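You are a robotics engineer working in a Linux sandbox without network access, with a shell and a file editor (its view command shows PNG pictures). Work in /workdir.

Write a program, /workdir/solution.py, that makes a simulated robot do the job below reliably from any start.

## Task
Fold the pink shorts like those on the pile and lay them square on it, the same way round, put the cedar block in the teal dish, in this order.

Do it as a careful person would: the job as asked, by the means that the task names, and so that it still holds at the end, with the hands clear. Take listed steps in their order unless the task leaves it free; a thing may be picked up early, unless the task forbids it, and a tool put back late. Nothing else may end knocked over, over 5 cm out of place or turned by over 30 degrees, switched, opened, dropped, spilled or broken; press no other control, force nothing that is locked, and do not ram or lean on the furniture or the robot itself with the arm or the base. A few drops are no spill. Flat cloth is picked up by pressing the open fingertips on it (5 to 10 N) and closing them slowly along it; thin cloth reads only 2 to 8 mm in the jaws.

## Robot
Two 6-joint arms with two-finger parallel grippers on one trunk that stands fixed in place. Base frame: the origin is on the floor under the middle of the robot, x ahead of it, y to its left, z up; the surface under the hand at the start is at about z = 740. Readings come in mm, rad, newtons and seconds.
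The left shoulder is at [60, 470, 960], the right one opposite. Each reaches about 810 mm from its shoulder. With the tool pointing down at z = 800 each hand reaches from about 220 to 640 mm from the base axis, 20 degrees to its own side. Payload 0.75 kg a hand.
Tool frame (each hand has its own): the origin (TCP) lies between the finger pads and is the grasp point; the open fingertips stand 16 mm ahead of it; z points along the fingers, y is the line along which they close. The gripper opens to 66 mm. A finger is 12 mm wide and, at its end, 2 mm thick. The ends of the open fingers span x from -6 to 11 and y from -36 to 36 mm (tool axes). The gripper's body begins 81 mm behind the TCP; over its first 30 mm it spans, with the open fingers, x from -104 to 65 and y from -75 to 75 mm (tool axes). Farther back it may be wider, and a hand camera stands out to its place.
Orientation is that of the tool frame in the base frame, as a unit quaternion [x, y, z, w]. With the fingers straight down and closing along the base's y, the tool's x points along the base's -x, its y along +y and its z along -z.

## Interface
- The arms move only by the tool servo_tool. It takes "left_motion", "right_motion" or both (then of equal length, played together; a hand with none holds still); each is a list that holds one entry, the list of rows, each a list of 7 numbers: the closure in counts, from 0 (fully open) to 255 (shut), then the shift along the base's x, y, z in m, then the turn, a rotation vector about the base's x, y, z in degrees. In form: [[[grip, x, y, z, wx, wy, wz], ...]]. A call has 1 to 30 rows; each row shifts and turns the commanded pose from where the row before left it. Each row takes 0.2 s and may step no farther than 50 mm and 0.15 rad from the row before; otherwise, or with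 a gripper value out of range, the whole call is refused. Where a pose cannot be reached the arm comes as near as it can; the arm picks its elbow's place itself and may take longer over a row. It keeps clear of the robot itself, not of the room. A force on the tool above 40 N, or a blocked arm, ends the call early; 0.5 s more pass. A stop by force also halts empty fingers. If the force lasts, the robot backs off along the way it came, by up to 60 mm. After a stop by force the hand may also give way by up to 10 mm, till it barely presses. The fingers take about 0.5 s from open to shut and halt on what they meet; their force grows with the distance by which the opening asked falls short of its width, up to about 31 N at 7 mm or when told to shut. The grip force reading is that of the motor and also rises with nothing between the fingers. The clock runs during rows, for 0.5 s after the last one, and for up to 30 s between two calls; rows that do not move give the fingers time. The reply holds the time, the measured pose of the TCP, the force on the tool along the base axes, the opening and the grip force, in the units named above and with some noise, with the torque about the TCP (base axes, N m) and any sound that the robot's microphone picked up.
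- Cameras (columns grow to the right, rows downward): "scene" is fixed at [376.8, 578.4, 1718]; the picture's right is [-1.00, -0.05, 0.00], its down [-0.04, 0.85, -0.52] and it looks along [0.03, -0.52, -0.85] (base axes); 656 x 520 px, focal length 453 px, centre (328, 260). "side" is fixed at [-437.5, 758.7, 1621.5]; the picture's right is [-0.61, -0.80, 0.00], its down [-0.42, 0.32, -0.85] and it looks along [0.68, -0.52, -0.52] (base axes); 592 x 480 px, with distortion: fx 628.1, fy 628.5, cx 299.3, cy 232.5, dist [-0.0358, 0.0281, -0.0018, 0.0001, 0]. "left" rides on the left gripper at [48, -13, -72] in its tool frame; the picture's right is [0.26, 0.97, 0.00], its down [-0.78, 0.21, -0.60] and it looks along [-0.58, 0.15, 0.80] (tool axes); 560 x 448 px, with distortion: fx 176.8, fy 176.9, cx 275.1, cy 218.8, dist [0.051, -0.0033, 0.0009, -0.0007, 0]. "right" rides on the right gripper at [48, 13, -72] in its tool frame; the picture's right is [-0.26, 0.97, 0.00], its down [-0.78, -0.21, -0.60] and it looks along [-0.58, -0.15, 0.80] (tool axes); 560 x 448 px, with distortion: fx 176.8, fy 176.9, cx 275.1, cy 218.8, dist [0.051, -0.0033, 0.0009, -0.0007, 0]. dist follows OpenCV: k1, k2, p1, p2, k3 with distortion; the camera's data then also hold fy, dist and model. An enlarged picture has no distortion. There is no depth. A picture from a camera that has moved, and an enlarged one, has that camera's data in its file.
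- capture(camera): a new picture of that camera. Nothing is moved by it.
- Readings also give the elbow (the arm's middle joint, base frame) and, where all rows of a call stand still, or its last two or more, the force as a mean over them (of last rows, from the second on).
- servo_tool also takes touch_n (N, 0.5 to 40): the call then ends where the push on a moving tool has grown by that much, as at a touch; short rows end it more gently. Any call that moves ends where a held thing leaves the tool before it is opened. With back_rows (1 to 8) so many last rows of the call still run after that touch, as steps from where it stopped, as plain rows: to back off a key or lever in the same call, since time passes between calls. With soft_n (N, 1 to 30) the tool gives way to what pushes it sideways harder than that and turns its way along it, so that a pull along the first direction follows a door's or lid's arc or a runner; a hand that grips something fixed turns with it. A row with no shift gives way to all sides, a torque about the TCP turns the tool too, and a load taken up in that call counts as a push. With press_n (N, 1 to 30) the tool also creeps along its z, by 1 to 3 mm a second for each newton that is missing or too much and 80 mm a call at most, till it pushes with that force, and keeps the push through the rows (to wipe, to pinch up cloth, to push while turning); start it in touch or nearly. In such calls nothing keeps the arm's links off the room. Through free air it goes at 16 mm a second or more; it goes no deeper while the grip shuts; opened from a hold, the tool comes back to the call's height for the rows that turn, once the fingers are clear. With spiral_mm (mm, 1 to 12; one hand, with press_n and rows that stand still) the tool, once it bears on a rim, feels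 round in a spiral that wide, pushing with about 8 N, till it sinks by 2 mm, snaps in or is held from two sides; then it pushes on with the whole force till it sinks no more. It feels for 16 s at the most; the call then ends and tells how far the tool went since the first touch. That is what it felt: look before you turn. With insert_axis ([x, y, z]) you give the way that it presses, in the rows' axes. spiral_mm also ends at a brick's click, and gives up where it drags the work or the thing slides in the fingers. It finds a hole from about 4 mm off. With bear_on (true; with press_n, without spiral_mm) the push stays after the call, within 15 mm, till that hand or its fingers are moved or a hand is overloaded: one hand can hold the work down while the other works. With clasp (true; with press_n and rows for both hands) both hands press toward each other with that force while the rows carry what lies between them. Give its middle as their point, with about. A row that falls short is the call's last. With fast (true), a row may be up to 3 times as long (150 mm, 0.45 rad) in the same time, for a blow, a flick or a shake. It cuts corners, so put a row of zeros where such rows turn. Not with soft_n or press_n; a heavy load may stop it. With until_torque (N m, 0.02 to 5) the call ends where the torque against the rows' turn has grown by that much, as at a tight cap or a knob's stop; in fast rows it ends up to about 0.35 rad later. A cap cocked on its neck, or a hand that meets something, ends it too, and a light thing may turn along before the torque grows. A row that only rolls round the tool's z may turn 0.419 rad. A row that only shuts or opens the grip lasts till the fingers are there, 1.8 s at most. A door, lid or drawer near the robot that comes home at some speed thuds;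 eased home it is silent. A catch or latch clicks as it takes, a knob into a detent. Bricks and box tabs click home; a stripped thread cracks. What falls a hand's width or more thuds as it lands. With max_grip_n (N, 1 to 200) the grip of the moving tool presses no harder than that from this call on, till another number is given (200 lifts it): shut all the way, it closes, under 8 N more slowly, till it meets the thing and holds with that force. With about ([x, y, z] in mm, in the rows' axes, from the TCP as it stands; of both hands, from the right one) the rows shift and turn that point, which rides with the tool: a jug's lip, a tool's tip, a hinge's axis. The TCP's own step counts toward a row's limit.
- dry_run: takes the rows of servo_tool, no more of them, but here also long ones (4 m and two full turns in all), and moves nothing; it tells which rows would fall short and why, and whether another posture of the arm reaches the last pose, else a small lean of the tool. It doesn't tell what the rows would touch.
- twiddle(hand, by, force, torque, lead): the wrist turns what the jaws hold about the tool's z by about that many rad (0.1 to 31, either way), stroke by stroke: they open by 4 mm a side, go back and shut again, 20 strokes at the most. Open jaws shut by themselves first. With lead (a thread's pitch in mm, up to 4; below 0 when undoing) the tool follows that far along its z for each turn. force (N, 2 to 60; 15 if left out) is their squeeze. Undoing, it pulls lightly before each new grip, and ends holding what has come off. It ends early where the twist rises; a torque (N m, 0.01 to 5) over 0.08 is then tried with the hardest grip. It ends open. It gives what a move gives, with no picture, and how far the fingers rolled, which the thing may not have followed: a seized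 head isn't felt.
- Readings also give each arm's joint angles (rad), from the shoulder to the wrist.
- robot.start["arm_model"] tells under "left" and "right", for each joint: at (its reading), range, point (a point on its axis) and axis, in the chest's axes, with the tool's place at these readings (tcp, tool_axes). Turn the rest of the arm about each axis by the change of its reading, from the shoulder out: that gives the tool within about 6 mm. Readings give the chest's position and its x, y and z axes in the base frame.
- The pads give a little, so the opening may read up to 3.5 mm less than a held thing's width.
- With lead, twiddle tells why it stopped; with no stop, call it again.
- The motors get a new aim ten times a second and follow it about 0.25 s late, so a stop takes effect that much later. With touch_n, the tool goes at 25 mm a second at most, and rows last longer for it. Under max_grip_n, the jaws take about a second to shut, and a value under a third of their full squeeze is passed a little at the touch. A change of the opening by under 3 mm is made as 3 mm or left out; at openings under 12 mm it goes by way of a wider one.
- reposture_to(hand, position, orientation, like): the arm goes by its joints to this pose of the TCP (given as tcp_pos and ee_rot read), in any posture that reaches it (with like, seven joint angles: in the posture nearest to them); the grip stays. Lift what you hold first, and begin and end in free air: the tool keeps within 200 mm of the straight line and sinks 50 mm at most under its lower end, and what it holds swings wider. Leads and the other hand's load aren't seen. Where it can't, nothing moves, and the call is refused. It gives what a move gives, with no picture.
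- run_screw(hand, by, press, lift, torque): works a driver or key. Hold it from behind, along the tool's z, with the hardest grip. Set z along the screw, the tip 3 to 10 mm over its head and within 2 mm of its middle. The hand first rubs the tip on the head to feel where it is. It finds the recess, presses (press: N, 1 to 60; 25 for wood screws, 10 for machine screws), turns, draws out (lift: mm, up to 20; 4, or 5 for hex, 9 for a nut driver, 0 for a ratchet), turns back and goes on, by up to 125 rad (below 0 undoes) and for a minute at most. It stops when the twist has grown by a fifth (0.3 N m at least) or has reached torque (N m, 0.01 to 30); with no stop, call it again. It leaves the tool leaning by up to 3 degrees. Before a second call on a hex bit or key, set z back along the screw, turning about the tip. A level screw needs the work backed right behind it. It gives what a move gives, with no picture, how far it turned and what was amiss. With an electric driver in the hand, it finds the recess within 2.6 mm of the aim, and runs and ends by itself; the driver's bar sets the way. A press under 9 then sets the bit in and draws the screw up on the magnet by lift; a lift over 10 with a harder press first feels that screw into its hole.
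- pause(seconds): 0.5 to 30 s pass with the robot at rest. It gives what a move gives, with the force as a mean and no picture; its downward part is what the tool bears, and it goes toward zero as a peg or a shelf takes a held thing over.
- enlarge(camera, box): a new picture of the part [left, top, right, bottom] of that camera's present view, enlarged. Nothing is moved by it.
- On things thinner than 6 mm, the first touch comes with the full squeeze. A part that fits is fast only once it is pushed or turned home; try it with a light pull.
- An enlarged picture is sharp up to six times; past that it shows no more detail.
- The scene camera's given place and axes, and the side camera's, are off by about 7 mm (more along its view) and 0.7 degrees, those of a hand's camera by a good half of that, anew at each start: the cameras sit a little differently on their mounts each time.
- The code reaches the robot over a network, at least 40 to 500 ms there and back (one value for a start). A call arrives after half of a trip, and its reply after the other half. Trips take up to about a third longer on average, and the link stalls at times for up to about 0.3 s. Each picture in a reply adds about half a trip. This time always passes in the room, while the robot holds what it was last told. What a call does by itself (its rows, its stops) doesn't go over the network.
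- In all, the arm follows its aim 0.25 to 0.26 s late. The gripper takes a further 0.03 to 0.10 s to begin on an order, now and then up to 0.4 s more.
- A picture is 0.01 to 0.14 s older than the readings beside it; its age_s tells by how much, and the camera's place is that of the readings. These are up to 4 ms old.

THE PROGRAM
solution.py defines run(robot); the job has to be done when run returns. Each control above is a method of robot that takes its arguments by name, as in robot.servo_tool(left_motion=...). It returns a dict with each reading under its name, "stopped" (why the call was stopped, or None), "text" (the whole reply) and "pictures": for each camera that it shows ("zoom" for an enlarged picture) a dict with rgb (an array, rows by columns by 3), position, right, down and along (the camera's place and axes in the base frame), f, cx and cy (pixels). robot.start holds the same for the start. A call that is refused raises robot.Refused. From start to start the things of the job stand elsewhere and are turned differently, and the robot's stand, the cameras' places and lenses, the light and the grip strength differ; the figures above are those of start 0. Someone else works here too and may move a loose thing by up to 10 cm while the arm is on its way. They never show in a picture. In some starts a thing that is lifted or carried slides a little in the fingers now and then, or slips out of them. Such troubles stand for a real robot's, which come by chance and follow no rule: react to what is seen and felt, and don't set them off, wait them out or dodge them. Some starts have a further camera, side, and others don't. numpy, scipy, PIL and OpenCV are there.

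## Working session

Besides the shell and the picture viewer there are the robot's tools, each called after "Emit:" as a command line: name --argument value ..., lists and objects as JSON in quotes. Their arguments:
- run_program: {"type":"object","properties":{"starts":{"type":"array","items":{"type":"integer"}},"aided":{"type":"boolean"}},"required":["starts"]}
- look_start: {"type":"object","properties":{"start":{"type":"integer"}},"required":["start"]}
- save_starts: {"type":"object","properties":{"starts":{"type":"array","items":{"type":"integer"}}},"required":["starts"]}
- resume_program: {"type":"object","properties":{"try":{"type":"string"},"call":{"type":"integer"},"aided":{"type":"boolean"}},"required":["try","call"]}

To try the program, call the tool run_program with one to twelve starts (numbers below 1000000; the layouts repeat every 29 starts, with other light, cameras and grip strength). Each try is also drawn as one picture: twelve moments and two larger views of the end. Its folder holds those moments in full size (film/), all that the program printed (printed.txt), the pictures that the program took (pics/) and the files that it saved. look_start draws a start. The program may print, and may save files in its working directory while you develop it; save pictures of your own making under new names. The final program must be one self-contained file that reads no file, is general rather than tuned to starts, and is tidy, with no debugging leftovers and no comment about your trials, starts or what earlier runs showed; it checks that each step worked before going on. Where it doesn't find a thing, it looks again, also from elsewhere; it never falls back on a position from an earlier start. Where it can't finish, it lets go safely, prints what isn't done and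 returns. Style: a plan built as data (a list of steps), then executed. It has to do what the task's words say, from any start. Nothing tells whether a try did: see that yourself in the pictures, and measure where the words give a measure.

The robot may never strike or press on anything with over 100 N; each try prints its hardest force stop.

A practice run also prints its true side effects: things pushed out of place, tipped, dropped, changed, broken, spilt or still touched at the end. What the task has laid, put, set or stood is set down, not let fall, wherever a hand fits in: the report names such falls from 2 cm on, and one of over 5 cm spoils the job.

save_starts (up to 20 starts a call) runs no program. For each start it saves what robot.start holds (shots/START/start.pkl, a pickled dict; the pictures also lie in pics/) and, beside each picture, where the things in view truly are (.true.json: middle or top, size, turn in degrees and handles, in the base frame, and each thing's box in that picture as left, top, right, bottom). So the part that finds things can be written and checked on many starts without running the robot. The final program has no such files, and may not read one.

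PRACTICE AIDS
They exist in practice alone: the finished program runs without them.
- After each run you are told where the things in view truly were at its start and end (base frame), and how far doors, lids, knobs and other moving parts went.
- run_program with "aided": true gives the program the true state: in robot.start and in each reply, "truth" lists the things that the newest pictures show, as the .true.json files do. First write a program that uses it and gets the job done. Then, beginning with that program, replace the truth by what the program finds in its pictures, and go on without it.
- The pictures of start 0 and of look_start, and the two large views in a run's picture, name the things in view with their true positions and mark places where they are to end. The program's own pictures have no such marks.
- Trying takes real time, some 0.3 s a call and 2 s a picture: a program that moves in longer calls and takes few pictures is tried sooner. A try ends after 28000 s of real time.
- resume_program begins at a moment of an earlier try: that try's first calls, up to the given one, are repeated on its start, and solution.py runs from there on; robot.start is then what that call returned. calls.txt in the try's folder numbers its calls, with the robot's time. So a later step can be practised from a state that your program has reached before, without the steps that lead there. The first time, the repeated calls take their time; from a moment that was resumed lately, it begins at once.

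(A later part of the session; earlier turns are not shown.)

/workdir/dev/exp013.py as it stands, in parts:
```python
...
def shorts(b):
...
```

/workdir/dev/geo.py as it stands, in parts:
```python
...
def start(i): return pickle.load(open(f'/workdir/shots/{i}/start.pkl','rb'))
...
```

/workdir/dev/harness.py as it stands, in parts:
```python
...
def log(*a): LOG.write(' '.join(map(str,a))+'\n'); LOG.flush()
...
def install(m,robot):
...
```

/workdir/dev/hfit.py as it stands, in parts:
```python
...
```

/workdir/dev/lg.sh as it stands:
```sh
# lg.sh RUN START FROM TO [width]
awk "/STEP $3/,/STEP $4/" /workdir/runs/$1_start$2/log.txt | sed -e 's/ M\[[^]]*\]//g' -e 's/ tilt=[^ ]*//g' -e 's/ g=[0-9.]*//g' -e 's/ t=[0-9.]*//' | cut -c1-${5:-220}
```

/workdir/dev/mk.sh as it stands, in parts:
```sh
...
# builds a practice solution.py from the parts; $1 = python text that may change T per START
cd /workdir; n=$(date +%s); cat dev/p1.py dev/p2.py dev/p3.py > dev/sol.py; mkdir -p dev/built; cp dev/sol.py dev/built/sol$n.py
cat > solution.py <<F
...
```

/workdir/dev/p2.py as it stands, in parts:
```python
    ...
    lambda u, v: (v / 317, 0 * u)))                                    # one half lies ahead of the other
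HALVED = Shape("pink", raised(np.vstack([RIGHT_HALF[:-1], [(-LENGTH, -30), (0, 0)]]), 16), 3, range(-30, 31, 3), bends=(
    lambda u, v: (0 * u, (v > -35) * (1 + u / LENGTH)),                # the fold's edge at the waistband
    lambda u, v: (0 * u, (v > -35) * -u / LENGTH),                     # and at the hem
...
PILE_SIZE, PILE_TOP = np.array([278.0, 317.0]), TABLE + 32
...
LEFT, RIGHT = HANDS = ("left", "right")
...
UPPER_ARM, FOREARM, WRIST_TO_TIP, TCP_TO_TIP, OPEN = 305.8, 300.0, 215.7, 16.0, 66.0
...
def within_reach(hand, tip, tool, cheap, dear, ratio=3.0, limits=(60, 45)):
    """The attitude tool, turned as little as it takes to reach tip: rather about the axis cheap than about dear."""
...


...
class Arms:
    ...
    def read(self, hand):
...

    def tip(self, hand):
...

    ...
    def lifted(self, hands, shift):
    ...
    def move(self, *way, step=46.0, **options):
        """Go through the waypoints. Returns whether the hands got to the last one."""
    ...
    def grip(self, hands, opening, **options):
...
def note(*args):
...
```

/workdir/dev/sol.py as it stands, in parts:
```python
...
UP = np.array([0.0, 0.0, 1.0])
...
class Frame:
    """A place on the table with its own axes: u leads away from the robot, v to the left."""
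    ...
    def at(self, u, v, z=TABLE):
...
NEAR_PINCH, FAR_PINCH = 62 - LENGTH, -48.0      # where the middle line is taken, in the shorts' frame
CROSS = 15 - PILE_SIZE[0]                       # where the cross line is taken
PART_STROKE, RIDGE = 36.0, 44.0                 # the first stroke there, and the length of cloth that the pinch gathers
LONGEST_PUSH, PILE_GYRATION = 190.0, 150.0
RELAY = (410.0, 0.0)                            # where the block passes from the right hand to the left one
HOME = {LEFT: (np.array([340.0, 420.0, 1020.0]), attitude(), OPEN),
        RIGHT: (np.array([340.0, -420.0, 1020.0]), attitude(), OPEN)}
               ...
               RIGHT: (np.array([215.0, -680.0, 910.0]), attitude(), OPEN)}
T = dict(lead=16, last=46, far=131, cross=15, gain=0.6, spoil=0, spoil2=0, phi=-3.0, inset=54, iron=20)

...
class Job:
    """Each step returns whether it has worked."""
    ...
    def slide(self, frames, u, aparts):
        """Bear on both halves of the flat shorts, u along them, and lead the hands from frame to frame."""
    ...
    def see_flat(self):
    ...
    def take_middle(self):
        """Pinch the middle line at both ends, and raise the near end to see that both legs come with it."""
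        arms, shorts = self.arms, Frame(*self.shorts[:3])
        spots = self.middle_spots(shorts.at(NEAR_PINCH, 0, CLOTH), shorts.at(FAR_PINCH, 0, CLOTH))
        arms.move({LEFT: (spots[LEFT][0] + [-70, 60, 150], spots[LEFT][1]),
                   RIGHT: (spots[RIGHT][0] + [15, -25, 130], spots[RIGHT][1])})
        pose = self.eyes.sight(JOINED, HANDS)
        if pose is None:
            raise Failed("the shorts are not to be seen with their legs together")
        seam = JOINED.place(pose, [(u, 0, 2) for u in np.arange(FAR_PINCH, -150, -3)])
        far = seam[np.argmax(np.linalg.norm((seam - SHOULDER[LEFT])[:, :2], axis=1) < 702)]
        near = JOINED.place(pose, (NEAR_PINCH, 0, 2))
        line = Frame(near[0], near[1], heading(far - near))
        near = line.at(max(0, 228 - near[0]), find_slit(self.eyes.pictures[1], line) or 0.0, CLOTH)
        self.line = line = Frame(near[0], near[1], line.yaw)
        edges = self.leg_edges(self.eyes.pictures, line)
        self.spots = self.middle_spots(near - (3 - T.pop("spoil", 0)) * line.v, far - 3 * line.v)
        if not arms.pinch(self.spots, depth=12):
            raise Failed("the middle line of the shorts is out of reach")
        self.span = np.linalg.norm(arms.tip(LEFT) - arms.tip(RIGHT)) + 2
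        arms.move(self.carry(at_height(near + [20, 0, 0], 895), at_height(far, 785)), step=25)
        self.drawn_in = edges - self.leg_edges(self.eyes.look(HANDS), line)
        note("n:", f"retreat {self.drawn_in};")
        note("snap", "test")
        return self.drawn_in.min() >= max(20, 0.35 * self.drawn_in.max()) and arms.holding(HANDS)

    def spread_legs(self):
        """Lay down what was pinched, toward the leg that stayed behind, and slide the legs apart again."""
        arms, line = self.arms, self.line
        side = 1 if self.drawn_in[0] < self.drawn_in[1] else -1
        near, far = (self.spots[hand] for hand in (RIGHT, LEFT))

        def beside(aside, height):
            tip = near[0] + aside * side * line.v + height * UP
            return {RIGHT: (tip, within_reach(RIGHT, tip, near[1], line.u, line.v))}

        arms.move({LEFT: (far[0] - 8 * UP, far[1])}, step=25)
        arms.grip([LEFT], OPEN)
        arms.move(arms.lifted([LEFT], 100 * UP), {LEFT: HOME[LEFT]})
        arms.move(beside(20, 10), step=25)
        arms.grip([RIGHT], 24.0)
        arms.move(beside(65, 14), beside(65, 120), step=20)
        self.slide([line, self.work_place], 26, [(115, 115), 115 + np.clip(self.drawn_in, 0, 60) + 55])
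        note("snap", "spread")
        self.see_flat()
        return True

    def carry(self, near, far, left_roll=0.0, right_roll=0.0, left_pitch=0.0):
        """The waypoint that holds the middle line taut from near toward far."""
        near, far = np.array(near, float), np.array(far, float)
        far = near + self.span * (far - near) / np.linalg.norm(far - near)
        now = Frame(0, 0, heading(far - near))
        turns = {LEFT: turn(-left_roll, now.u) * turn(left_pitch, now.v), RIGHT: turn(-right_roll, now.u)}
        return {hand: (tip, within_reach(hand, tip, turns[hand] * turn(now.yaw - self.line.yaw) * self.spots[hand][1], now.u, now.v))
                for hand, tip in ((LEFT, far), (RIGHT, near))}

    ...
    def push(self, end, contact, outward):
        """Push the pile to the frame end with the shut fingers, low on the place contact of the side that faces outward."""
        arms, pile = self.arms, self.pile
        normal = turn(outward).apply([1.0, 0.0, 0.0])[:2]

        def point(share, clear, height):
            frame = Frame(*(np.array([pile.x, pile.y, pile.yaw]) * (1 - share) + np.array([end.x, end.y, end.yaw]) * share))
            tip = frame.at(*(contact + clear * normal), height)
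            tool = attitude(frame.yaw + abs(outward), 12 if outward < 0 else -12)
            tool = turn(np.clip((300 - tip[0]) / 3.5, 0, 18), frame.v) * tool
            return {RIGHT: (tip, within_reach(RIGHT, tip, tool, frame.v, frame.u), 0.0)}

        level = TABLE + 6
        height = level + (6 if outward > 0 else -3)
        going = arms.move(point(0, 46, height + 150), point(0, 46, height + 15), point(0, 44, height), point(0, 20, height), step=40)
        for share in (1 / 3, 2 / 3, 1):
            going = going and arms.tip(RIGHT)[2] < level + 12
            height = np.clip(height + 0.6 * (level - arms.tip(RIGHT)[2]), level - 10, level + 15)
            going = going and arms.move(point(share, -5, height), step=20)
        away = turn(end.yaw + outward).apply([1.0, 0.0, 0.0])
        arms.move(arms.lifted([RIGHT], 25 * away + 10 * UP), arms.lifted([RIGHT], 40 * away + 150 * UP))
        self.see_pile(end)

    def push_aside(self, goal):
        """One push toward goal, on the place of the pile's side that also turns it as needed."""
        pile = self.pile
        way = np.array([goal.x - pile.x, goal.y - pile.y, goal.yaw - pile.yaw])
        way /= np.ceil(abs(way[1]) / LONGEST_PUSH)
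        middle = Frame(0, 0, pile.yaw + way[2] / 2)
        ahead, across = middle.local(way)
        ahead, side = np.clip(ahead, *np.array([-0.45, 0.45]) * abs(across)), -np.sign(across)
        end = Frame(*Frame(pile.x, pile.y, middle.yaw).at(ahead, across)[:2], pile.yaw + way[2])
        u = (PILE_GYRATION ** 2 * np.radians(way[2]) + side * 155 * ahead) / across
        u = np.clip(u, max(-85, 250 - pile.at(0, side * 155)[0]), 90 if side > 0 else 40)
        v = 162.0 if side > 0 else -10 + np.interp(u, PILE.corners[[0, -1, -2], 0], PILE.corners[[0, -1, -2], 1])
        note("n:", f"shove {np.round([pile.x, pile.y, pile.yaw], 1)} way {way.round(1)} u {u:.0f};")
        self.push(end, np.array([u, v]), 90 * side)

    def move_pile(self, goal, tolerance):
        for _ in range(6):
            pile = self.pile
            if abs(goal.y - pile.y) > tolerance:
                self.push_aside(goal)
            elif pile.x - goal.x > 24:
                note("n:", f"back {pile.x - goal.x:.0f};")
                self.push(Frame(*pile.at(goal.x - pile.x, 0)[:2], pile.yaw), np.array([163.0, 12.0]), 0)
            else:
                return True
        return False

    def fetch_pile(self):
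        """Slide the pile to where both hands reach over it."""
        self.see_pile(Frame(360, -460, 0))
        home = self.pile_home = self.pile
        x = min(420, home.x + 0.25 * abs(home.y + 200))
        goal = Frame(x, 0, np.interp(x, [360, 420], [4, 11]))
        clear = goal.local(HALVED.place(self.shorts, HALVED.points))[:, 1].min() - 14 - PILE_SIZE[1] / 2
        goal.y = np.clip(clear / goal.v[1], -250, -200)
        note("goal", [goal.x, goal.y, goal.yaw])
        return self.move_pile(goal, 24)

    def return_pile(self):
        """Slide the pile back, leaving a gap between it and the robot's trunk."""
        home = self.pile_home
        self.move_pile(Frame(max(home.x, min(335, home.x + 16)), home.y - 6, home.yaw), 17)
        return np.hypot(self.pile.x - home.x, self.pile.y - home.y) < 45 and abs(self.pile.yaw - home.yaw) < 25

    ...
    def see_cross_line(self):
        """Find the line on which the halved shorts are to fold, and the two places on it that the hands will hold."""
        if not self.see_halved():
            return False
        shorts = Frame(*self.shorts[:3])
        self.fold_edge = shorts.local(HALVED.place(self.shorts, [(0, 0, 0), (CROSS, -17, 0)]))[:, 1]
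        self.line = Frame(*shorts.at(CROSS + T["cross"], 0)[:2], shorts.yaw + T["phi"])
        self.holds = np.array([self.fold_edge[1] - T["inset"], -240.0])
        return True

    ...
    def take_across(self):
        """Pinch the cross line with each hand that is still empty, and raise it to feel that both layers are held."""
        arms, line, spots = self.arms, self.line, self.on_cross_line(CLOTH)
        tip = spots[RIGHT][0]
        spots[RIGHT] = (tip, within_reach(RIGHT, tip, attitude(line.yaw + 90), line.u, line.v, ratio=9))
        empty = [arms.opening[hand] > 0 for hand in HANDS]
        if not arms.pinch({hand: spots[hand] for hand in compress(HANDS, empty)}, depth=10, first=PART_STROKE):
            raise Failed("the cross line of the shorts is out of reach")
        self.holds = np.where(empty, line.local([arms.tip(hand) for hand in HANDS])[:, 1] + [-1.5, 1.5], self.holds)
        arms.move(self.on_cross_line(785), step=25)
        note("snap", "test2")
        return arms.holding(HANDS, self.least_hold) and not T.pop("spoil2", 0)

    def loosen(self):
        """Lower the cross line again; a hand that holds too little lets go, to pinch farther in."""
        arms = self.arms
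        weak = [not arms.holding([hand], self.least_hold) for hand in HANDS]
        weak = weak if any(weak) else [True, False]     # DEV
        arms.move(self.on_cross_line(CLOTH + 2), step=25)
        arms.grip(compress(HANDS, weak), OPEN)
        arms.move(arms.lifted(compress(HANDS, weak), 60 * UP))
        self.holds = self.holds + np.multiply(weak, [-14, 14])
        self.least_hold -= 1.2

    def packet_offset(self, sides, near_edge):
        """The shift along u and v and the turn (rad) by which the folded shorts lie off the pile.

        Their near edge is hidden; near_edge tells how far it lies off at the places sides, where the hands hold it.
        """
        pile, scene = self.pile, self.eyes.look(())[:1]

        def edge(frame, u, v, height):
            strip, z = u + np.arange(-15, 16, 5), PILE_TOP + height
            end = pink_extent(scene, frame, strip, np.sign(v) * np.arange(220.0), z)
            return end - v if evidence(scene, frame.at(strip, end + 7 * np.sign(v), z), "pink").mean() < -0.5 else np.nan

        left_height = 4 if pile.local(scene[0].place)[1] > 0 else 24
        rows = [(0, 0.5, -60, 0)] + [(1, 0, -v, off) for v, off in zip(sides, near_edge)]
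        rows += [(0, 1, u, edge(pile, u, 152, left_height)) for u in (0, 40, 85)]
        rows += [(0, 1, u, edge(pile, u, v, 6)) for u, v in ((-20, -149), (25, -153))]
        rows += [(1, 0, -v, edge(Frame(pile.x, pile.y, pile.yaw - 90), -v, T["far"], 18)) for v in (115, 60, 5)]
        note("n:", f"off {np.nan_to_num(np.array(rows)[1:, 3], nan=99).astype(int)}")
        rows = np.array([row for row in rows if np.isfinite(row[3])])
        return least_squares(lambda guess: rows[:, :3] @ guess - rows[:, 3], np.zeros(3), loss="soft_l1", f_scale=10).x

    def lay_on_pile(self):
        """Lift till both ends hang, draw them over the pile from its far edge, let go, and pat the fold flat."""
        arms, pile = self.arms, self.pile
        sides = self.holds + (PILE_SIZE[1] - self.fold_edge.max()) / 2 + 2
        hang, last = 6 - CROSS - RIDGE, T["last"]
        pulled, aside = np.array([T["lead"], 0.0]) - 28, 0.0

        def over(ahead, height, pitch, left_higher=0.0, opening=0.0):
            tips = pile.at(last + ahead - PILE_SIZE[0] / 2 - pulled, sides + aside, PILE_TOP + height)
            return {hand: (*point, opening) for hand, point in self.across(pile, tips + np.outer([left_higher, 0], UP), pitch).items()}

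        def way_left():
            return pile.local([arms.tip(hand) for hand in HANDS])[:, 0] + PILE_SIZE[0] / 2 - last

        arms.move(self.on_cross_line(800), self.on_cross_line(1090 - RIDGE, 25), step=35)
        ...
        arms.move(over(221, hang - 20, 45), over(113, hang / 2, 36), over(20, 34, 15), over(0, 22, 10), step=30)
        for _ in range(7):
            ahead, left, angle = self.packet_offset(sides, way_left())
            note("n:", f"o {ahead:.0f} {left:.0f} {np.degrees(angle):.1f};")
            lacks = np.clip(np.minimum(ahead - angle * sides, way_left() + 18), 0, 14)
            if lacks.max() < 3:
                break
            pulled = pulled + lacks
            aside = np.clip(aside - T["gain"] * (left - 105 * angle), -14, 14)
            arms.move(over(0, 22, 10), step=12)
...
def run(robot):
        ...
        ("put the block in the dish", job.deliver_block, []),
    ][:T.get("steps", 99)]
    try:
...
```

```bash
cd /workdir && python3 - <<'F'
s=open('dev/p2.py').read()
old="""16), 3, range(-30, 31, 3), bends=("""
new="""16), 3, range(-30, 31, 3),
               usual=(-7, -11, -26, -2), bends=("""
assert old in s; open('dev/p2.py','w').write(s.replace(old,new))
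s=open('dev/p3.py').read()
def rep(a,b):
    global s
    assert s.count(a)==1,a; s=s.replace(a,b)
rep("""        height = level + (6 if outward > 0 else -3)
        going = arms.move(point(0, 46, height + 150), point(0, 46, height + 15), point(0, 44, height), point(0, 20, height), step=40)
        for share in (1 / 3, 2 / 3, 1):
            going = going and arms.tip(RIGHT)[2] < level + 12
            height = np.clip(height + 0.6 * (level - arms.tip(RIGHT)[2]), level - 10, level + 15)
            going = going and arms.move(point(share, -5, height), step=20)
""","""        height = level + (6 if outward > 0 else -1)
        going = arms.move(point(0, 46, height + 150), point(0, 42, height + 20), point(0, 28, height), step=40)
        for share, clear in ((0, 18), (1 / 3, -5), (2 / 3, -5), (1, -5)):
            z = arms.tip(RIGHT)[2]
            going = going and z < height + 12
            height = np.clip(height + 0.6 * (level - z), z - 5, level + 15)
            going = going and arms.move(point(share, clear, height), step=20)
""")
rep("v = 162.0 if side > 0","v = 170.0 if side > 0")
rep("""    def move_pile(self, goal, tolerance):
        for _ in range(6):
            pile = self.pile
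            if abs(goal.y - pile.y) > tolerance:
                self.push_aside(goal)
            elif pile.x - goal.x > 24:
                note("n:", f"back {pile.x - goal.x:.0f};")
                self.push(Frame(*pile.at(goal.x - pile.x, 0)[:2], pile.yaw), np.array([163.0, 12.0]), 0)
            else:
                return True
        return False
""","""    def move_pile(self, goal):
        for _ in range(6):
            pile = self.pile
            beside, beyond = abs(goal.y - pile.y), max(0, pile.x - goal.x)
            if np.hypot(beside, beyond) < 24:
                return True
            if beside > min(beyond, 24):
                self.push_aside(goal)
            else:
                note("n:", f"back {beyond:.0f};")
                self.push(Frame(*pile.at(-beyond, 0)[:2], pile.yaw), np.array([163.0, 12.0]), 0)
        return False
""")
rep("self.move_pile(goal, 24)","self.move_pile(goal)")
rep("self.move_pile(Frame(max(home.x, min(335, home.x + 16)), home.y - 6, home.yaw), 17)","self.move_pile(Frame(max(home.x, min(335, home.x + 14)), home.y, home.yaw))")
rep("""shorts.yaw + T["phi"])""","""shorts.yaw + np.clip(T["phi"] + (self.fold_edge.max() + 6) / 8, -4, 1))""")
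rep("cross=15,","cross=11,")
open('dev/p3.py','w').write(s)
F
cat dev/p1.py dev/p2.py dev/p3.py > dev/sol.py; python3 dev/hfit.py 027 032 | tail -26 | cut -c1-100; bash dev/lg.sh 032 107 deliver_block END 230 | tail -32
```

```text
/027_start19  [683 207  -7 -17 -12 -29   0] 0.86 S,W,H [ -26  -12   -8 -196 -487 -300] old [ -17  -1
s/027_start3  [688 228  -6   0 -16 -25   1] 0.81 S,W,H [  -5   -8    4 -204 -476 -308] old [   3   -
/027_start60  [682 226  -7 -14 -21 -21   6] 0.85 S,W,H [  -4  -29    8 -202 -473 -304] old [   1  -3
/027_start71  [683 238  -3  -5 -16 -28  -3] 0.92 S,W,H [ -13   -3    0 -199 -477 -305] old [ -24    
/027_start73  [680 182  -7 -15 -18 -33  -5] 0.9 S,W,H [ -22  -15   -6 -203 -483 -310] old [ -11  -12
/027_start80  [685 222  -1   2  11 -26   6] 0.87 S,W,H [  -9    1    1 -192 -477 -287] old [  -1    
/027_start83  [683 220  -4 -11 -16 -30  -4] 0.89 S,W,H [ -11   -8   -3 -198 -476 -302] old [ -26    
/027_start89  [687 222 -10 -25  -6 -24  -5] 0.84 S,W,H [  -6  -21   -2 -200 -484 -298] old [   3  -2
/027_start93  [680 205  -5   2 -16 -41  -4] 0.84 S,W,H [ -20   -8   -7 -197 -480 -302] old [  -6   -
/027_start96  [681 242  -1  -4 -10 -18  -4] 0.96 S,W,H [  -8  -13   -3 -209 -473 -311] old [ -10  -1
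/027_start99  [685 235  -5  -8 -16 -28  -3] 0.89 S,W,H [ -10  -14    5 -185 -472 -301] old [ -16  -1
032_start101  [672 241  -2  -8 -10 -22   1] 0.98 S,W,H [  -3  -12   -2 -201 -477 -286] old [   5  -1
032_start104  [679 143 -11  -3 -18 -25  -8] 0.81 S,W,H [ -12   -8    0 -204 -474 -307] old [  -3   -
032_start107  [683 229   0  16   3 -28  -4] 0.92 S,W,H [ -15  -10   -7 -201 -482 -303] old [ -29   -
032_start111  [683 243  -5 -21 -13 -31  -1] 0.82 S,W,H [ -18  -19   -5 -210 -482 -305] old [ -10  -1
032_start114  [674 210  -8   0  -5 -27  -2] 0.84 S,W,H [  -3   -9    8 -204 -471 -304] old [   5   -
032_start117  [683 208  -7  -9 -12  -8  13] 0.62 S,W,H [  -2  -25   11 -179 -462 -309] old [  -2  -1
/032_start21  [697 220 -10 -18 -24 -37  -3] 0.9 S,W,H [ -19  -18   -3 -210 -480 -319] old [ -26  -20
/032_start36  [682 249   2  -7  14 -18  32] 0.94 S,W,H [ -10  -11   13 -198 -461 -325] old [ -13   -
/032_start83  [681 220  -4  -9 -15 -33  -8] 0.9 S,W,H [ -11  -11   -4 -197 -474 -303] old [ -28    0
/032_start93  [680 212  -5  -5 -14 -39  -3] 0.88 S,W,H [ -24  -10   -7 -201 -478 -304] old [ -12   -
/032_start96  [685 228  -6   1 -15 -21   1] 0.93 S,W,H [ -10  -14   -4 -205 -481 -315] old [  -9  -1
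[ -10.2  -10.7    2.2 -197.6 -472.6 -305.9] [10.9  8.9  8.   9.1  7.3 12.1]
[ -11.8  -12.6   -0.6 -199.7 -476.3 -304.9] [6.9 6.7 6.  7.1 6.3 8.5]
[ -13.5  -12.    -1.  -199.  -476.  -307.4] [ 7.3 10.3  5.8  9.9  6.5  9.7]
 FIND BLOCK [417.6,7.4,88.0] err[1.6,-2.6,2.0] 0.69 1.0 l[0.9,0.0,0.4,-0.4,3.9,1.0]off[-2,7,3]
191 take_block:959 l[349,0,972] e[-1,0,12] F[-9,17,-4] w=65.9 a[-0.5,-0.0,0.2] 
192 hover:933 l[415,16,863] e[-3,2,13] F[-9,12,0] w=65.9 a[0.4,2.1,0.5] 
 FIND BLOCK [415.6,9.6,85.0] err[-0.4,-0.4,-1.0] 0.7 0.72 l[0.1,-0.0,0.0,0.2,0.7,-0.1]off[-1,4,2]
196 take_block:968 l[413,11,796] e[-3,2,16] F[0,0,3] w=65.9 a[-0.1,1.9,0.3] 
197 take_block:970 l[413,11,752] e[-5,3,11] F[-11,13,4] w=65.9 a[0.4,2.2,0.2] 
198 take_block:973 l[414,10,751] e[-4,2,11] F[-4,6,3] w=35.1 a[0.4,2.0,0.1] 
199 deliver_block:1003 l[412,14,783] e[-6,6,-7] F[7,-9,0] w=0.0 a[1.6,2.8,0.4] !! stopped in row 2 (left hand): the held thing left the tool; the commanded pose i
200 deliver_block:1020 l[409,18,791] e[-3,4,-52] F[4,-5,1] w=0.0 a[1.3,0.8,0.2] !! stopped in row 1 (left hand): the held thing left the tool; the commanded pose i
201 deliver_block:994 r[345,-421,1019] e[5,-1,-1] F[4,1,2] w=65.9 a[-1.0,1.6,0.2] 
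202 look_for:909 l[350,16,949] e[1,-1,-11] F[1,-1,-6] w=0.0 a[3.2,0.2,-0.1] 
 FIND BLOCK [413.8,29.6,-77.2] err[1.8,-3.4,0.8] 0.71 1.0 l[0.9,0.2,0.3,-1.0,4.1,1.1]off[-2,7,3]
206 take_block:959 l[351,16,953] e[2,-1,-7] F[-1,2,-5] w=65.9 a[2.9,-0.1,0.2] 
207 hover:933 l[416,30,854] e[2,0,4] F[-11,14,0] w=65.9 a[0.0,-0.4,0.0] 
 FIND BLOCK [412.2,31.1,-79.8] err[0.2,-1.9,-1.8] 0.77 0.97 l[0.3,-0.0,-0.0,0.4,2.4,-0.3]off[-1,6,2]
211 take_block:968 l[415,30,790] e[3,-1,10] F[1,-1,4] w=65.9 a[-0.5,-0.5,-0.4] 
212 take_block:970 l[413,31,751] e[3,-1,8] F[2,-1,4] w=65.9 a[-0.5,-0.4,-0.2] 
213 take_block:973 l[412,32,750] e[2,0,7] F[-9,12,5] w=35.1 a[-0.4,-0.5,-0.1] 
214 deliver_block:1003 l[408,37,777] e[-2,6,-16] F[2,-3,-6] w=35.1 a[1.3,0.6,0.3] 
215 hover:933 l[471,410,800] e[-3,-2,0] F[11,-2,-5] w=35.1 a[1.4,0.5,-0.3] 
 FIND DISH [472.9,409.5,-22.2] err[-0.1,1.5,-3.2] 0.46 0.71 l[0.0,-0.1,0.2,2.3,1.4,-2.1]off[1,5,0]
219 set_block:983 l[473,406,797] e[0,-3,8] F[5,0,0] w=35.1 a[0.6,-0.5,0.2] 
220 set_block:984 l[473,408,762] e[0,-4,10] F[0,1,3] w=35.1 a[0.6,-0.7,-0.2] 
221 set_block:985 l[473,409,762] e[0,-4,9] F[2,-1,2] w=54.0 a[0.7,-0.8,-0.0] 
222 set_block:987 l[469,409,850] e[-4,-3,-3] F[1,-1,-6] w=54.0 a[1.1,0.7,-0.1] 
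223 deliver_block:994 r[345,-421,1019] e[5,-1,-1] F[2,0,1] w=65.9 a[-0.9,1.6,0.2] 
224 look_for:909 l[414,407,962] e[1,-2,2] F[5,0,-4] w=54.0 a[1.5,0.6,-0.1] 
 FIND BLOCK [471.6,417.1,-6.6] err[-0.4,8.1,-1.6] 0.73 0.97 l[-0.4,-0.2,-0.1,0.8,-1.5,1.1]off[-1,2,3]
 SNAP final 228 [[370,-622,741],[371,-636,772],[468,-457,773],[460,-510,786]] [465,-319,787] 803.0
 RESULT final HR,HL,WL,WR,S [[173,-320,-31],[174,-334,0],[265,-152,1],[259,-205,14],[257,-14,15]] 31.0 C[[46,0],[-5,-283],[176,-335],[257,6]] pile [342,-459] -2.0
229 clear_hands:1033 l[414,407,962] e[1,-2,2] F[6,-1,-3] w=54.0 a[1.5,0.6,-0.1] r[345,-421,1019] e[5,-1,-1] F[1,0,1] w=65.9 a[-0.9,1.6,0.2] 
230 clear_hands:1034 l[345,418,1027] e[5,-2,7] F[7,-1,2] w=65.9 a[1.0,-0.4,0.1] r[345,-421,1019] e[5,-1,-1] F[0,0,0] w=65.9 a[-0.9,1.6,0.2] 
```

```bash
cd /workdir && grep -E 'STEP|SNAP|FIND|n:|slit|PRINT' runs/032_start10/log.txt | cut -c1-170; python3 dev/mv.py top 4 400 032 test,spread,failed,22 10; cp dev/v.png dev/v1.png; grep -E 'STEP|SNAP|n:' runs/032_start36/log.txt | head -14 | cut -c1-170
```

```text
STEP survey W=0
 FIND DISH [523.0,336.8,14.2] err[-8.0,0.8,0.2] 0.85 0.98 l[0.0,-0.5,-0.2,-0.8,-1.4,2.1]off[-1,-2,0]
STEP centre_shorts W=19
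 FIND SHORTS [686.9,87.9,8.4]  0.87 0.83 l[0.1,0.1,0.8,-3.7,2.5,4.5]off[-4,2,2] r[0.2,-0.2,-0.2,-2.0,-1.0,-1.2]off[-1,0,-6]
STEP join_legs W=134
 n: gaps [31. 31.];
STEP take_middle W=201
 FIND JOINED [701.0,75.5,6.6,43.5,13.0,-0.9,-3.8]  0.87 0.75 l[-0.8,-0.5,-0.4,0.6,-2.2,1.0]off[0,-3,-1] r[0.8,-0.8,0.8,-15.0,0.7,1.7]off[-14,2,-3]
 slit 46.8 0.0
 SNAP pressed 35 [[245,-244,742],[178,279,740],[669,270,745],[715,-123,749]] [700,72,743] 765.0
 SNAP shut 38 [[237,-216,744],[191,290,742],[679,233,745],[714,-106,749]] [694,64,761] 777.0
 n: retreat [-2 90];
 SNAP test 45 [[196,-89,742],[190,290,742],[679,233,745],[680,-102,750]] [686,70,773] 910.0
 SNAP spread 58 [[178,-171,740],[200,362,742],[672,243,745],[660,-150,749]] [671,45,743] 779.0
 FIND SHORTS [662.2,41.1,-0.9]  0.76 0.54 l[0.2,0.8,-0.3,-0.7,0.3,6.2]off[-1,-1,4] r[-0.0,-0.0,-0.6,-1.9,-4.4,2.5]off[-1,-3,-2]
 n: gaps [32.5 56.5];
 FIND JOINED [670.8,47.3,0.1,42.9,3.7,-10.0,10.8]  0.75 0.49 l[-1.1,0.6,-0.3,-1.3,-1.3,2.4]off[-1,-2,0] r[0.5,-0.1,0.6,1.1,1.2,-0.5]off[2,2,-5]
PRINT Stopped: the shorts are not to be seen with their legs together. Not done: take the shorts by their middle line; fold the shorts in half; find the halved shorts; sl
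 SNAP failed 76 [[181,-102,741],[185,307,741],[670,243,745],[658,-151,749]] [672,44,742] 782.0
STEP survey W=0
STEP centre_shorts W=19
STEP join_legs W=131
 n: gaps [29.5 29.5];
STEP take_middle W=201
 SNAP pressed 36 [[233,-224,742],[193,298,742],[684,267,745],[716,-126,749]] [706,69,742] 759.0
 SNAP shut 39 [[228,-185,755],[207,304,749],[694,230,745],[713,-110,749]] [699,73,772] 778.0
 n: retreat [60 46];
 SNAP test 46 [[222,-162,749],[173,167,754],[652,240,746],[707,-99,749]] [693,82,778] 892.0
STEP halve W=392
 SNAP hang 48 [[175,-219,791],[175,-189,812],[591,-66,781],[634,-92,791]] [623,-35,957] 1057.0
STEP see_halved W=543
STEP fetch_pile W=558
 SNAP halved 57 [[235,-94,755],[195,-47,741],[660,46,741],[703,51,753]] [673,237,745] 768.0
```

View /workdir/runs/032_start10/film.png

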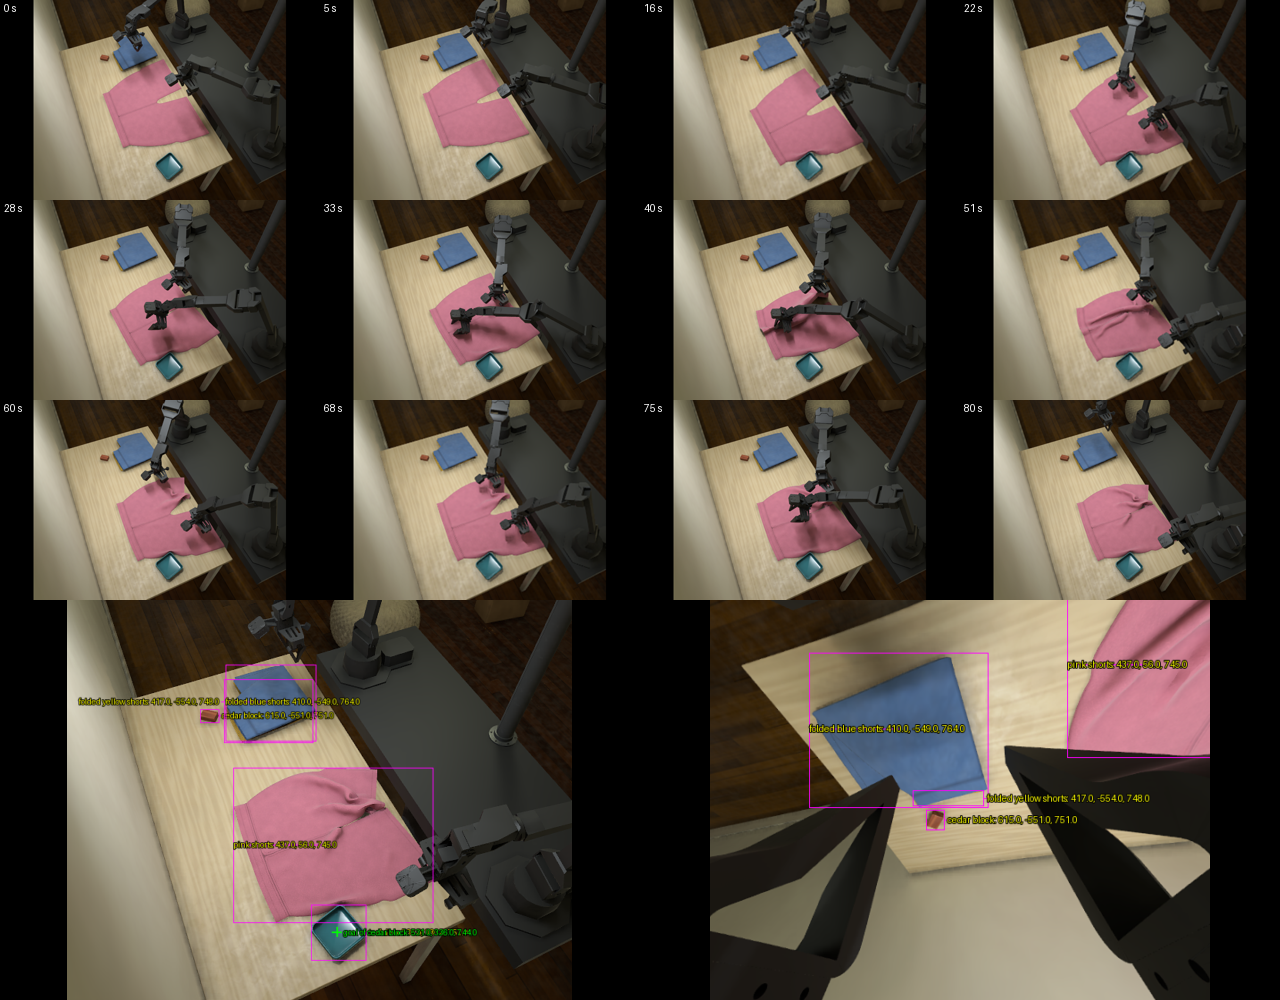

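```bash
cd /workdir && python3 - <<'F'
s=open('dev/p3.py').read()
def rep(a,b):
    global s
    assert s.count(a)==1,a; s=s.replace(a,b)
i=s.index("    def spread_legs(self):"); j=s.index("    def carry(self")
s=s[:i]+'''    def spread_legs(self):
        """Lay down what was pinched, stroke each leg that came up smooth from its inner edge, and slide the legs apart."""
        arms, line = self.arms, self.line
        drawn_in = np.clip(self.drawn_in, 0, 110)
        aside = (drawn_in[1] - drawn_in[0]) / 2
        (near, near_tool), (far, far_tool) = self.spots[RIGHT], self.spots[LEFT]
        arms.move({LEFT: (far - 8 * UP, far_tool)}, step=25)
        arms.grip([LEFT], OPEN)
        arms.move(arms.lifted([LEFT], 100 * UP), {LEFT: HOME[LEFT]})
        near = near + aside * line.v
        arms.move({RIGHT: (near, within_reach(RIGHT, near, near_tool, line.u, line.v))}, step=25)
        arms.grip([RIGHT], OPEN)
        arms.move(arms.lifted([RIGHT], 110 * UP))
        for side, slack in zip((1, -1), drawn_in):
            if slack > 30:
                self.slide([line, line], 15, [(outer, 18 - side * aside)[::side] for outer in (225 - slack, 245)])
        self.slide([line, self.work_place], 26, [(125, 125), 170 + np.maximum([-aside, aside], 0)])
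        note("snap", "spread")
        self.see_flat()

'''+s[j:]
rep('''CROSS = 15 - PILE_SIZE[0]                       # where the cross line is taken
PART_STROKE, RIDGE = 36.0, 44.0                 # the first stroke there, and the length of cloth that the pinch gathers
''','''CROSS = 26 - PILE_SIZE[0]                       # where the cross line is taken
PART_STROKE, RIDGE = 36.0, 44.0                 # the first stroke there, and the length of cloth that the pinch gathers
FOLD_BEYOND_HANDS = 46.0                        # how far the cross fold reaches past the hands that lay it down
''')
rep('T = dict(lead=16, last=46, far=131, cross=11, gain=0.6, spoil=0, spoil2=0, phi=-3.0, inset=54, iron=20)\n','')
rep('near - (3 - T.pop("spoil", 0)) * line.v','near - 3 * line.v')
rep('''        self.line = Frame(*shorts.at(CROSS + T["cross"], 0)[:2], shorts.yaw + np.clip(T["phi"] + (self.fold_edge.max() + 6) / 8, -4, 1))
        self.holds = np.array([self.fold_edge[1] - T["inset"], -240.0])
''','''        slant = np.clip((self.fold_edge.max() - 18) / 8, -4, 1)     # swings the hem out to the pile's width
        self.line = Frame(*shorts.at(CROSS, 0)[:2], shorts.yaw + slant)
        self.holds = np.array([self.fold_edge[1] - 54, -240.0])
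''')
rep(' and not T.pop("spoil2", 0)','')
rep('        weak = weak if any(weak) else [True, False]     # DEV\n','')
rep('T["far"]','131')
rep('''        hang, last = 6 - CROSS - RIDGE, T["last"]
        pulled, aside = np.array([T["lead"], 0.0]) - 28, 0.0
''','''        hang, last = 17 - CROSS - RIDGE, FOLD_BEYOND_HANDS - PILE_SIZE[0] / 2
        pulled, aside = np.array([-12.0, -28.0]), 0.0
''')
rep('pile.at(last + ahead - PILE_SIZE[0] / 2 - pulled,','pile.at(last + ahead - pulled,')
rep('[:, 0] + PILE_SIZE[0] / 2 - last','[:, 0] - last')
rep('T["gain"]','0.6')
rep('][:T.get("steps", 99)]',']')
open('dev/p3.py','w').write(s)
F
grep -n 'T\[\|T\.' dev/p3.py | grep -v 'LEFT\|RIGHT'; cat dev/mock.py | head -50
cat > dev/mk.sh <<'F'
#!/bin/bash
# builds a practice solution.py from the parts; $1 = python text that may set SPOIL / NOSIDE per START
cd /workdir; n=$(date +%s); cat dev/p1.py dev/p2.py dev/p3.py > dev/sol.py; mkdir -p dev/built; cp dev/sol.py dev/built/sol$n.py
cat > solution.py <<G
import sys; sys.path[:0]=['/workdir/dev','/workdir/dev/built']
import harness, sol$n as m
def run(robot):
    START=harness.START; SPOIL=0; NOSIDE=False
    ${1:-pass}
    harness.log('T',SPOIL,NOSIDE)
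    w=harness.install(m,robot)
    if NOSIDE: w.start=dict(w.start,pictures={k:v for k,v in w.start['pictures'].items() if k!='side'})
    if SPOIL:
        f=m.Job.middle_spots; n=[0]
        def g(near,far):
            n[0]+=1
            return f(near+[0,SPOIL*(n[0]==2),0],far)
        m.Job.middle_spots=staticmethod(g)
    m.run(w)
G
python3 -c "import sys; sys.path.insert(0,'dev'); import sol"
F
bash dev/mk.sh "SPOIL={39:-22,62:-24,65:34}.get(START,0); NOSIDE=START in (40,45,42,49)"; cat solution.py
```

```text
import sys; sys.path.insert(0,'/workdir/dev')
import numpy as np, geo, sol as m
from scipy.spatial.transform import Rotation as R
import os,inspect
src=inspect.getsource(m.room); src=src[:src.index('    return np.min')].replace('def room','def joints')+'    return np.round([span,drop,bend,twist,roll],2).tolist()'
ns=dict(vars(m)); exec(src,ns); joints=ns['joints']
class Robot:
    class Refused(Exception): pass
    def __init__(s,i): s.start=geo.start(i); s.r={k:v for k,v in s.start.items()}; s.t=0
    def capture(s,camera): return s.start
    def servo_tool(s,**kw):
        r=dict(s.r); fr=sys._getframe(1)
        while fr.f_code.co_name in('move','grip','press','pinch'): fr=fr.f_back
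        for h in m.HANDS:
            if h+'_motion' in kw:
                p=np.array(r[h+'_tcp_pos']); Q=R.from_quat(r[h+'_ee_rot']); worst=(99,)
                rows=kw[h+'_motion'][0]; assert 1<=len(rows)<=30
                for row in rows:
                    assert np.linalg.norm(row[1:4])<=.05 and np.linalg.norm(row[4:])<=np.degrees(.15),(row,fr.f_lineno)
                    p=p+np.array(row[1:4])*1000; Q=R.from_rotvec(row[4:],degrees=True)*Q
                    g=m.room(h,p+Q.apply([0,0,16]),Q.as_matrix())
                    if os.environ.get('J')==fr.f_code.co_name+h: print('   ',p.round(),Q.apply([0,0,1]).round(2),joints(h,p+Q.apply([0,0,16]),Q.as_matrix()))
                    if g<worst[0]: worst=(g,p.round().tolist(),Q.apply([0,0,1]).round(2).tolist())
                if worst[0]<0: print('  reach',fr.f_code.co_name,fr.f_lineno,h,round(worst[0]),*worst[1:])
                if V: print(round(worst[0]),fr.f_code.co_name,fr.f_lineno,h,len(rows),p.round(),'z',Q.apply([0,0,1]).round(2),'y',Q.apply([0,1,0]).round(2))
                r[h+'_tcp_pos']=p.tolist(); r[h+'_ee_rot']=Q.as_quat().tolist(); r[h+'_grip_width']=max(66*(1-row[0]/255),getattr(s,'held',5))
        s.t+=len(rows)*.2+.8; s.r=r; return r
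V=len(sys.argv)>1 and sys.argv[1]=='v'
for i in map(int,sys.argv[1+V:]):
    T=geo.fulltruth(i); S=T['pink shorts']['neck']; b=T.get('folded blue shorts') or T.get('folded yellow shorts') or dict(centre=[380,S[1]-490],yaw=-90); st={'pile':np.array([*b['centre'][:2],b['yaw']+90])}
    def note(k,*a):
        if k=='job': st['job']=a[0]
    d=T.get('cedar block') or dict(centre=[700,-450],yaw=0); st['block']=np.array([*d['centre'][:2],d['yaw']])
    def find(self,shape,*a,**k):
        j=st['job']
        if shape is m.SHORTS: return np.array([*j.work_place.at(418,0)[:2],6.])
        if shape is m.JOINED: return np.array([*j.work_place.at(425,0)[:2],5,42,0,0,0.])
        if shape is m.HALVED: return np.array([668,215,0,0,0,0.])
        if shape in (): pass
        if shape is j.pile_shape or shape is m.PILE: return st['pile'] if j.pile is None else np.array([j.pile.x,j.pile.y,j.pile.yaw])
        if shape is m.BLOCK: return st['block'].copy()
        d=T['teal dish']; return np.array([*(d.get('centre') or d['top'])[:2],d['yaw']])
    if 'sb' not in globals(): sb,db,tb=m.Job.set_block,m.Job.draw_block,m.Job.take_block
    def set_block(self,hand,spot,tool): sb(self,hand,spot,tool); st['block']=np.array([*spot[:2],m.heading(-tool.apply([1,0,0]))])
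    def draw_block(self,hand,block): db(self,hand,block); st['block'][:2]=self.arms.tip(hand)[:2]; print('  drawn',block.round(),st['block'].round())
    def take_block(self,*a): r.held=36; return tb(self,*a)
    m.Job.set_block,m.Job.draw_block,m.Job.take_block=set_block,draw_block,take_block
    if 'sh' not in globals(): sh=m.Job.see_pile
    def see_pile(self,near):
        if self.pile is not None: self.pile=near
import sys; sys.path[:0]=['/workdir/dev','/workdir/dev/built']
import harness, sol1798313460 as m
def run(robot):
    START=harness.START; SPOIL=0; NOSIDE=False
    SPOIL={39:-22,62:-24,65:34}.get(START,0); NOSIDE=START in (40,45,42,49)
    harness.log('T',SPOIL,NOSIDE)
    w=harness.install(m,robot)
    if NOSIDE: w.start=dict(w.start,pictures={k:v for k,v in w.start['pictures'].items() if k!='side'})
    if SPOIL:
        f=m.Job.middle_spots; n=[0]
        def g(near,far):
            n[0]+=1
            return f(near+[0,SPOIL*(n[0]==2),0],far)
        m.Job.middle_spots=staticmethod(g)
    m.run(w)
```

```bash
cd /workdir && timeout 500 python3 dev/mock.py 0 5 9 10 11 16 20 2>&1 | tail -30
```

```text
start 0 time 229
start 5 time 229
start 9 time 259
  reach take_middle 625 left -1 [635.0, 83.0, 728.0] [0.68, -0.14, -0.72]
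  reach take_middle 625 left -1 [635.0, 83.0, 728.0] [0.68, -0.14, -0.72]
  reach take_middle 625 left -1 [635.0, 83.0, 728.0] [0.68, -0.14, -0.72]
  reach take_middle 625 left -1 [635.0, 83.0, 728.0] [0.68, -0.14, -0.72]
start 10 time 260
start 11 time 257
  drawn [ 719. -362.  -97.] [ 613. -379.  -97.]
start 16 time 274
start 20 time 256
```

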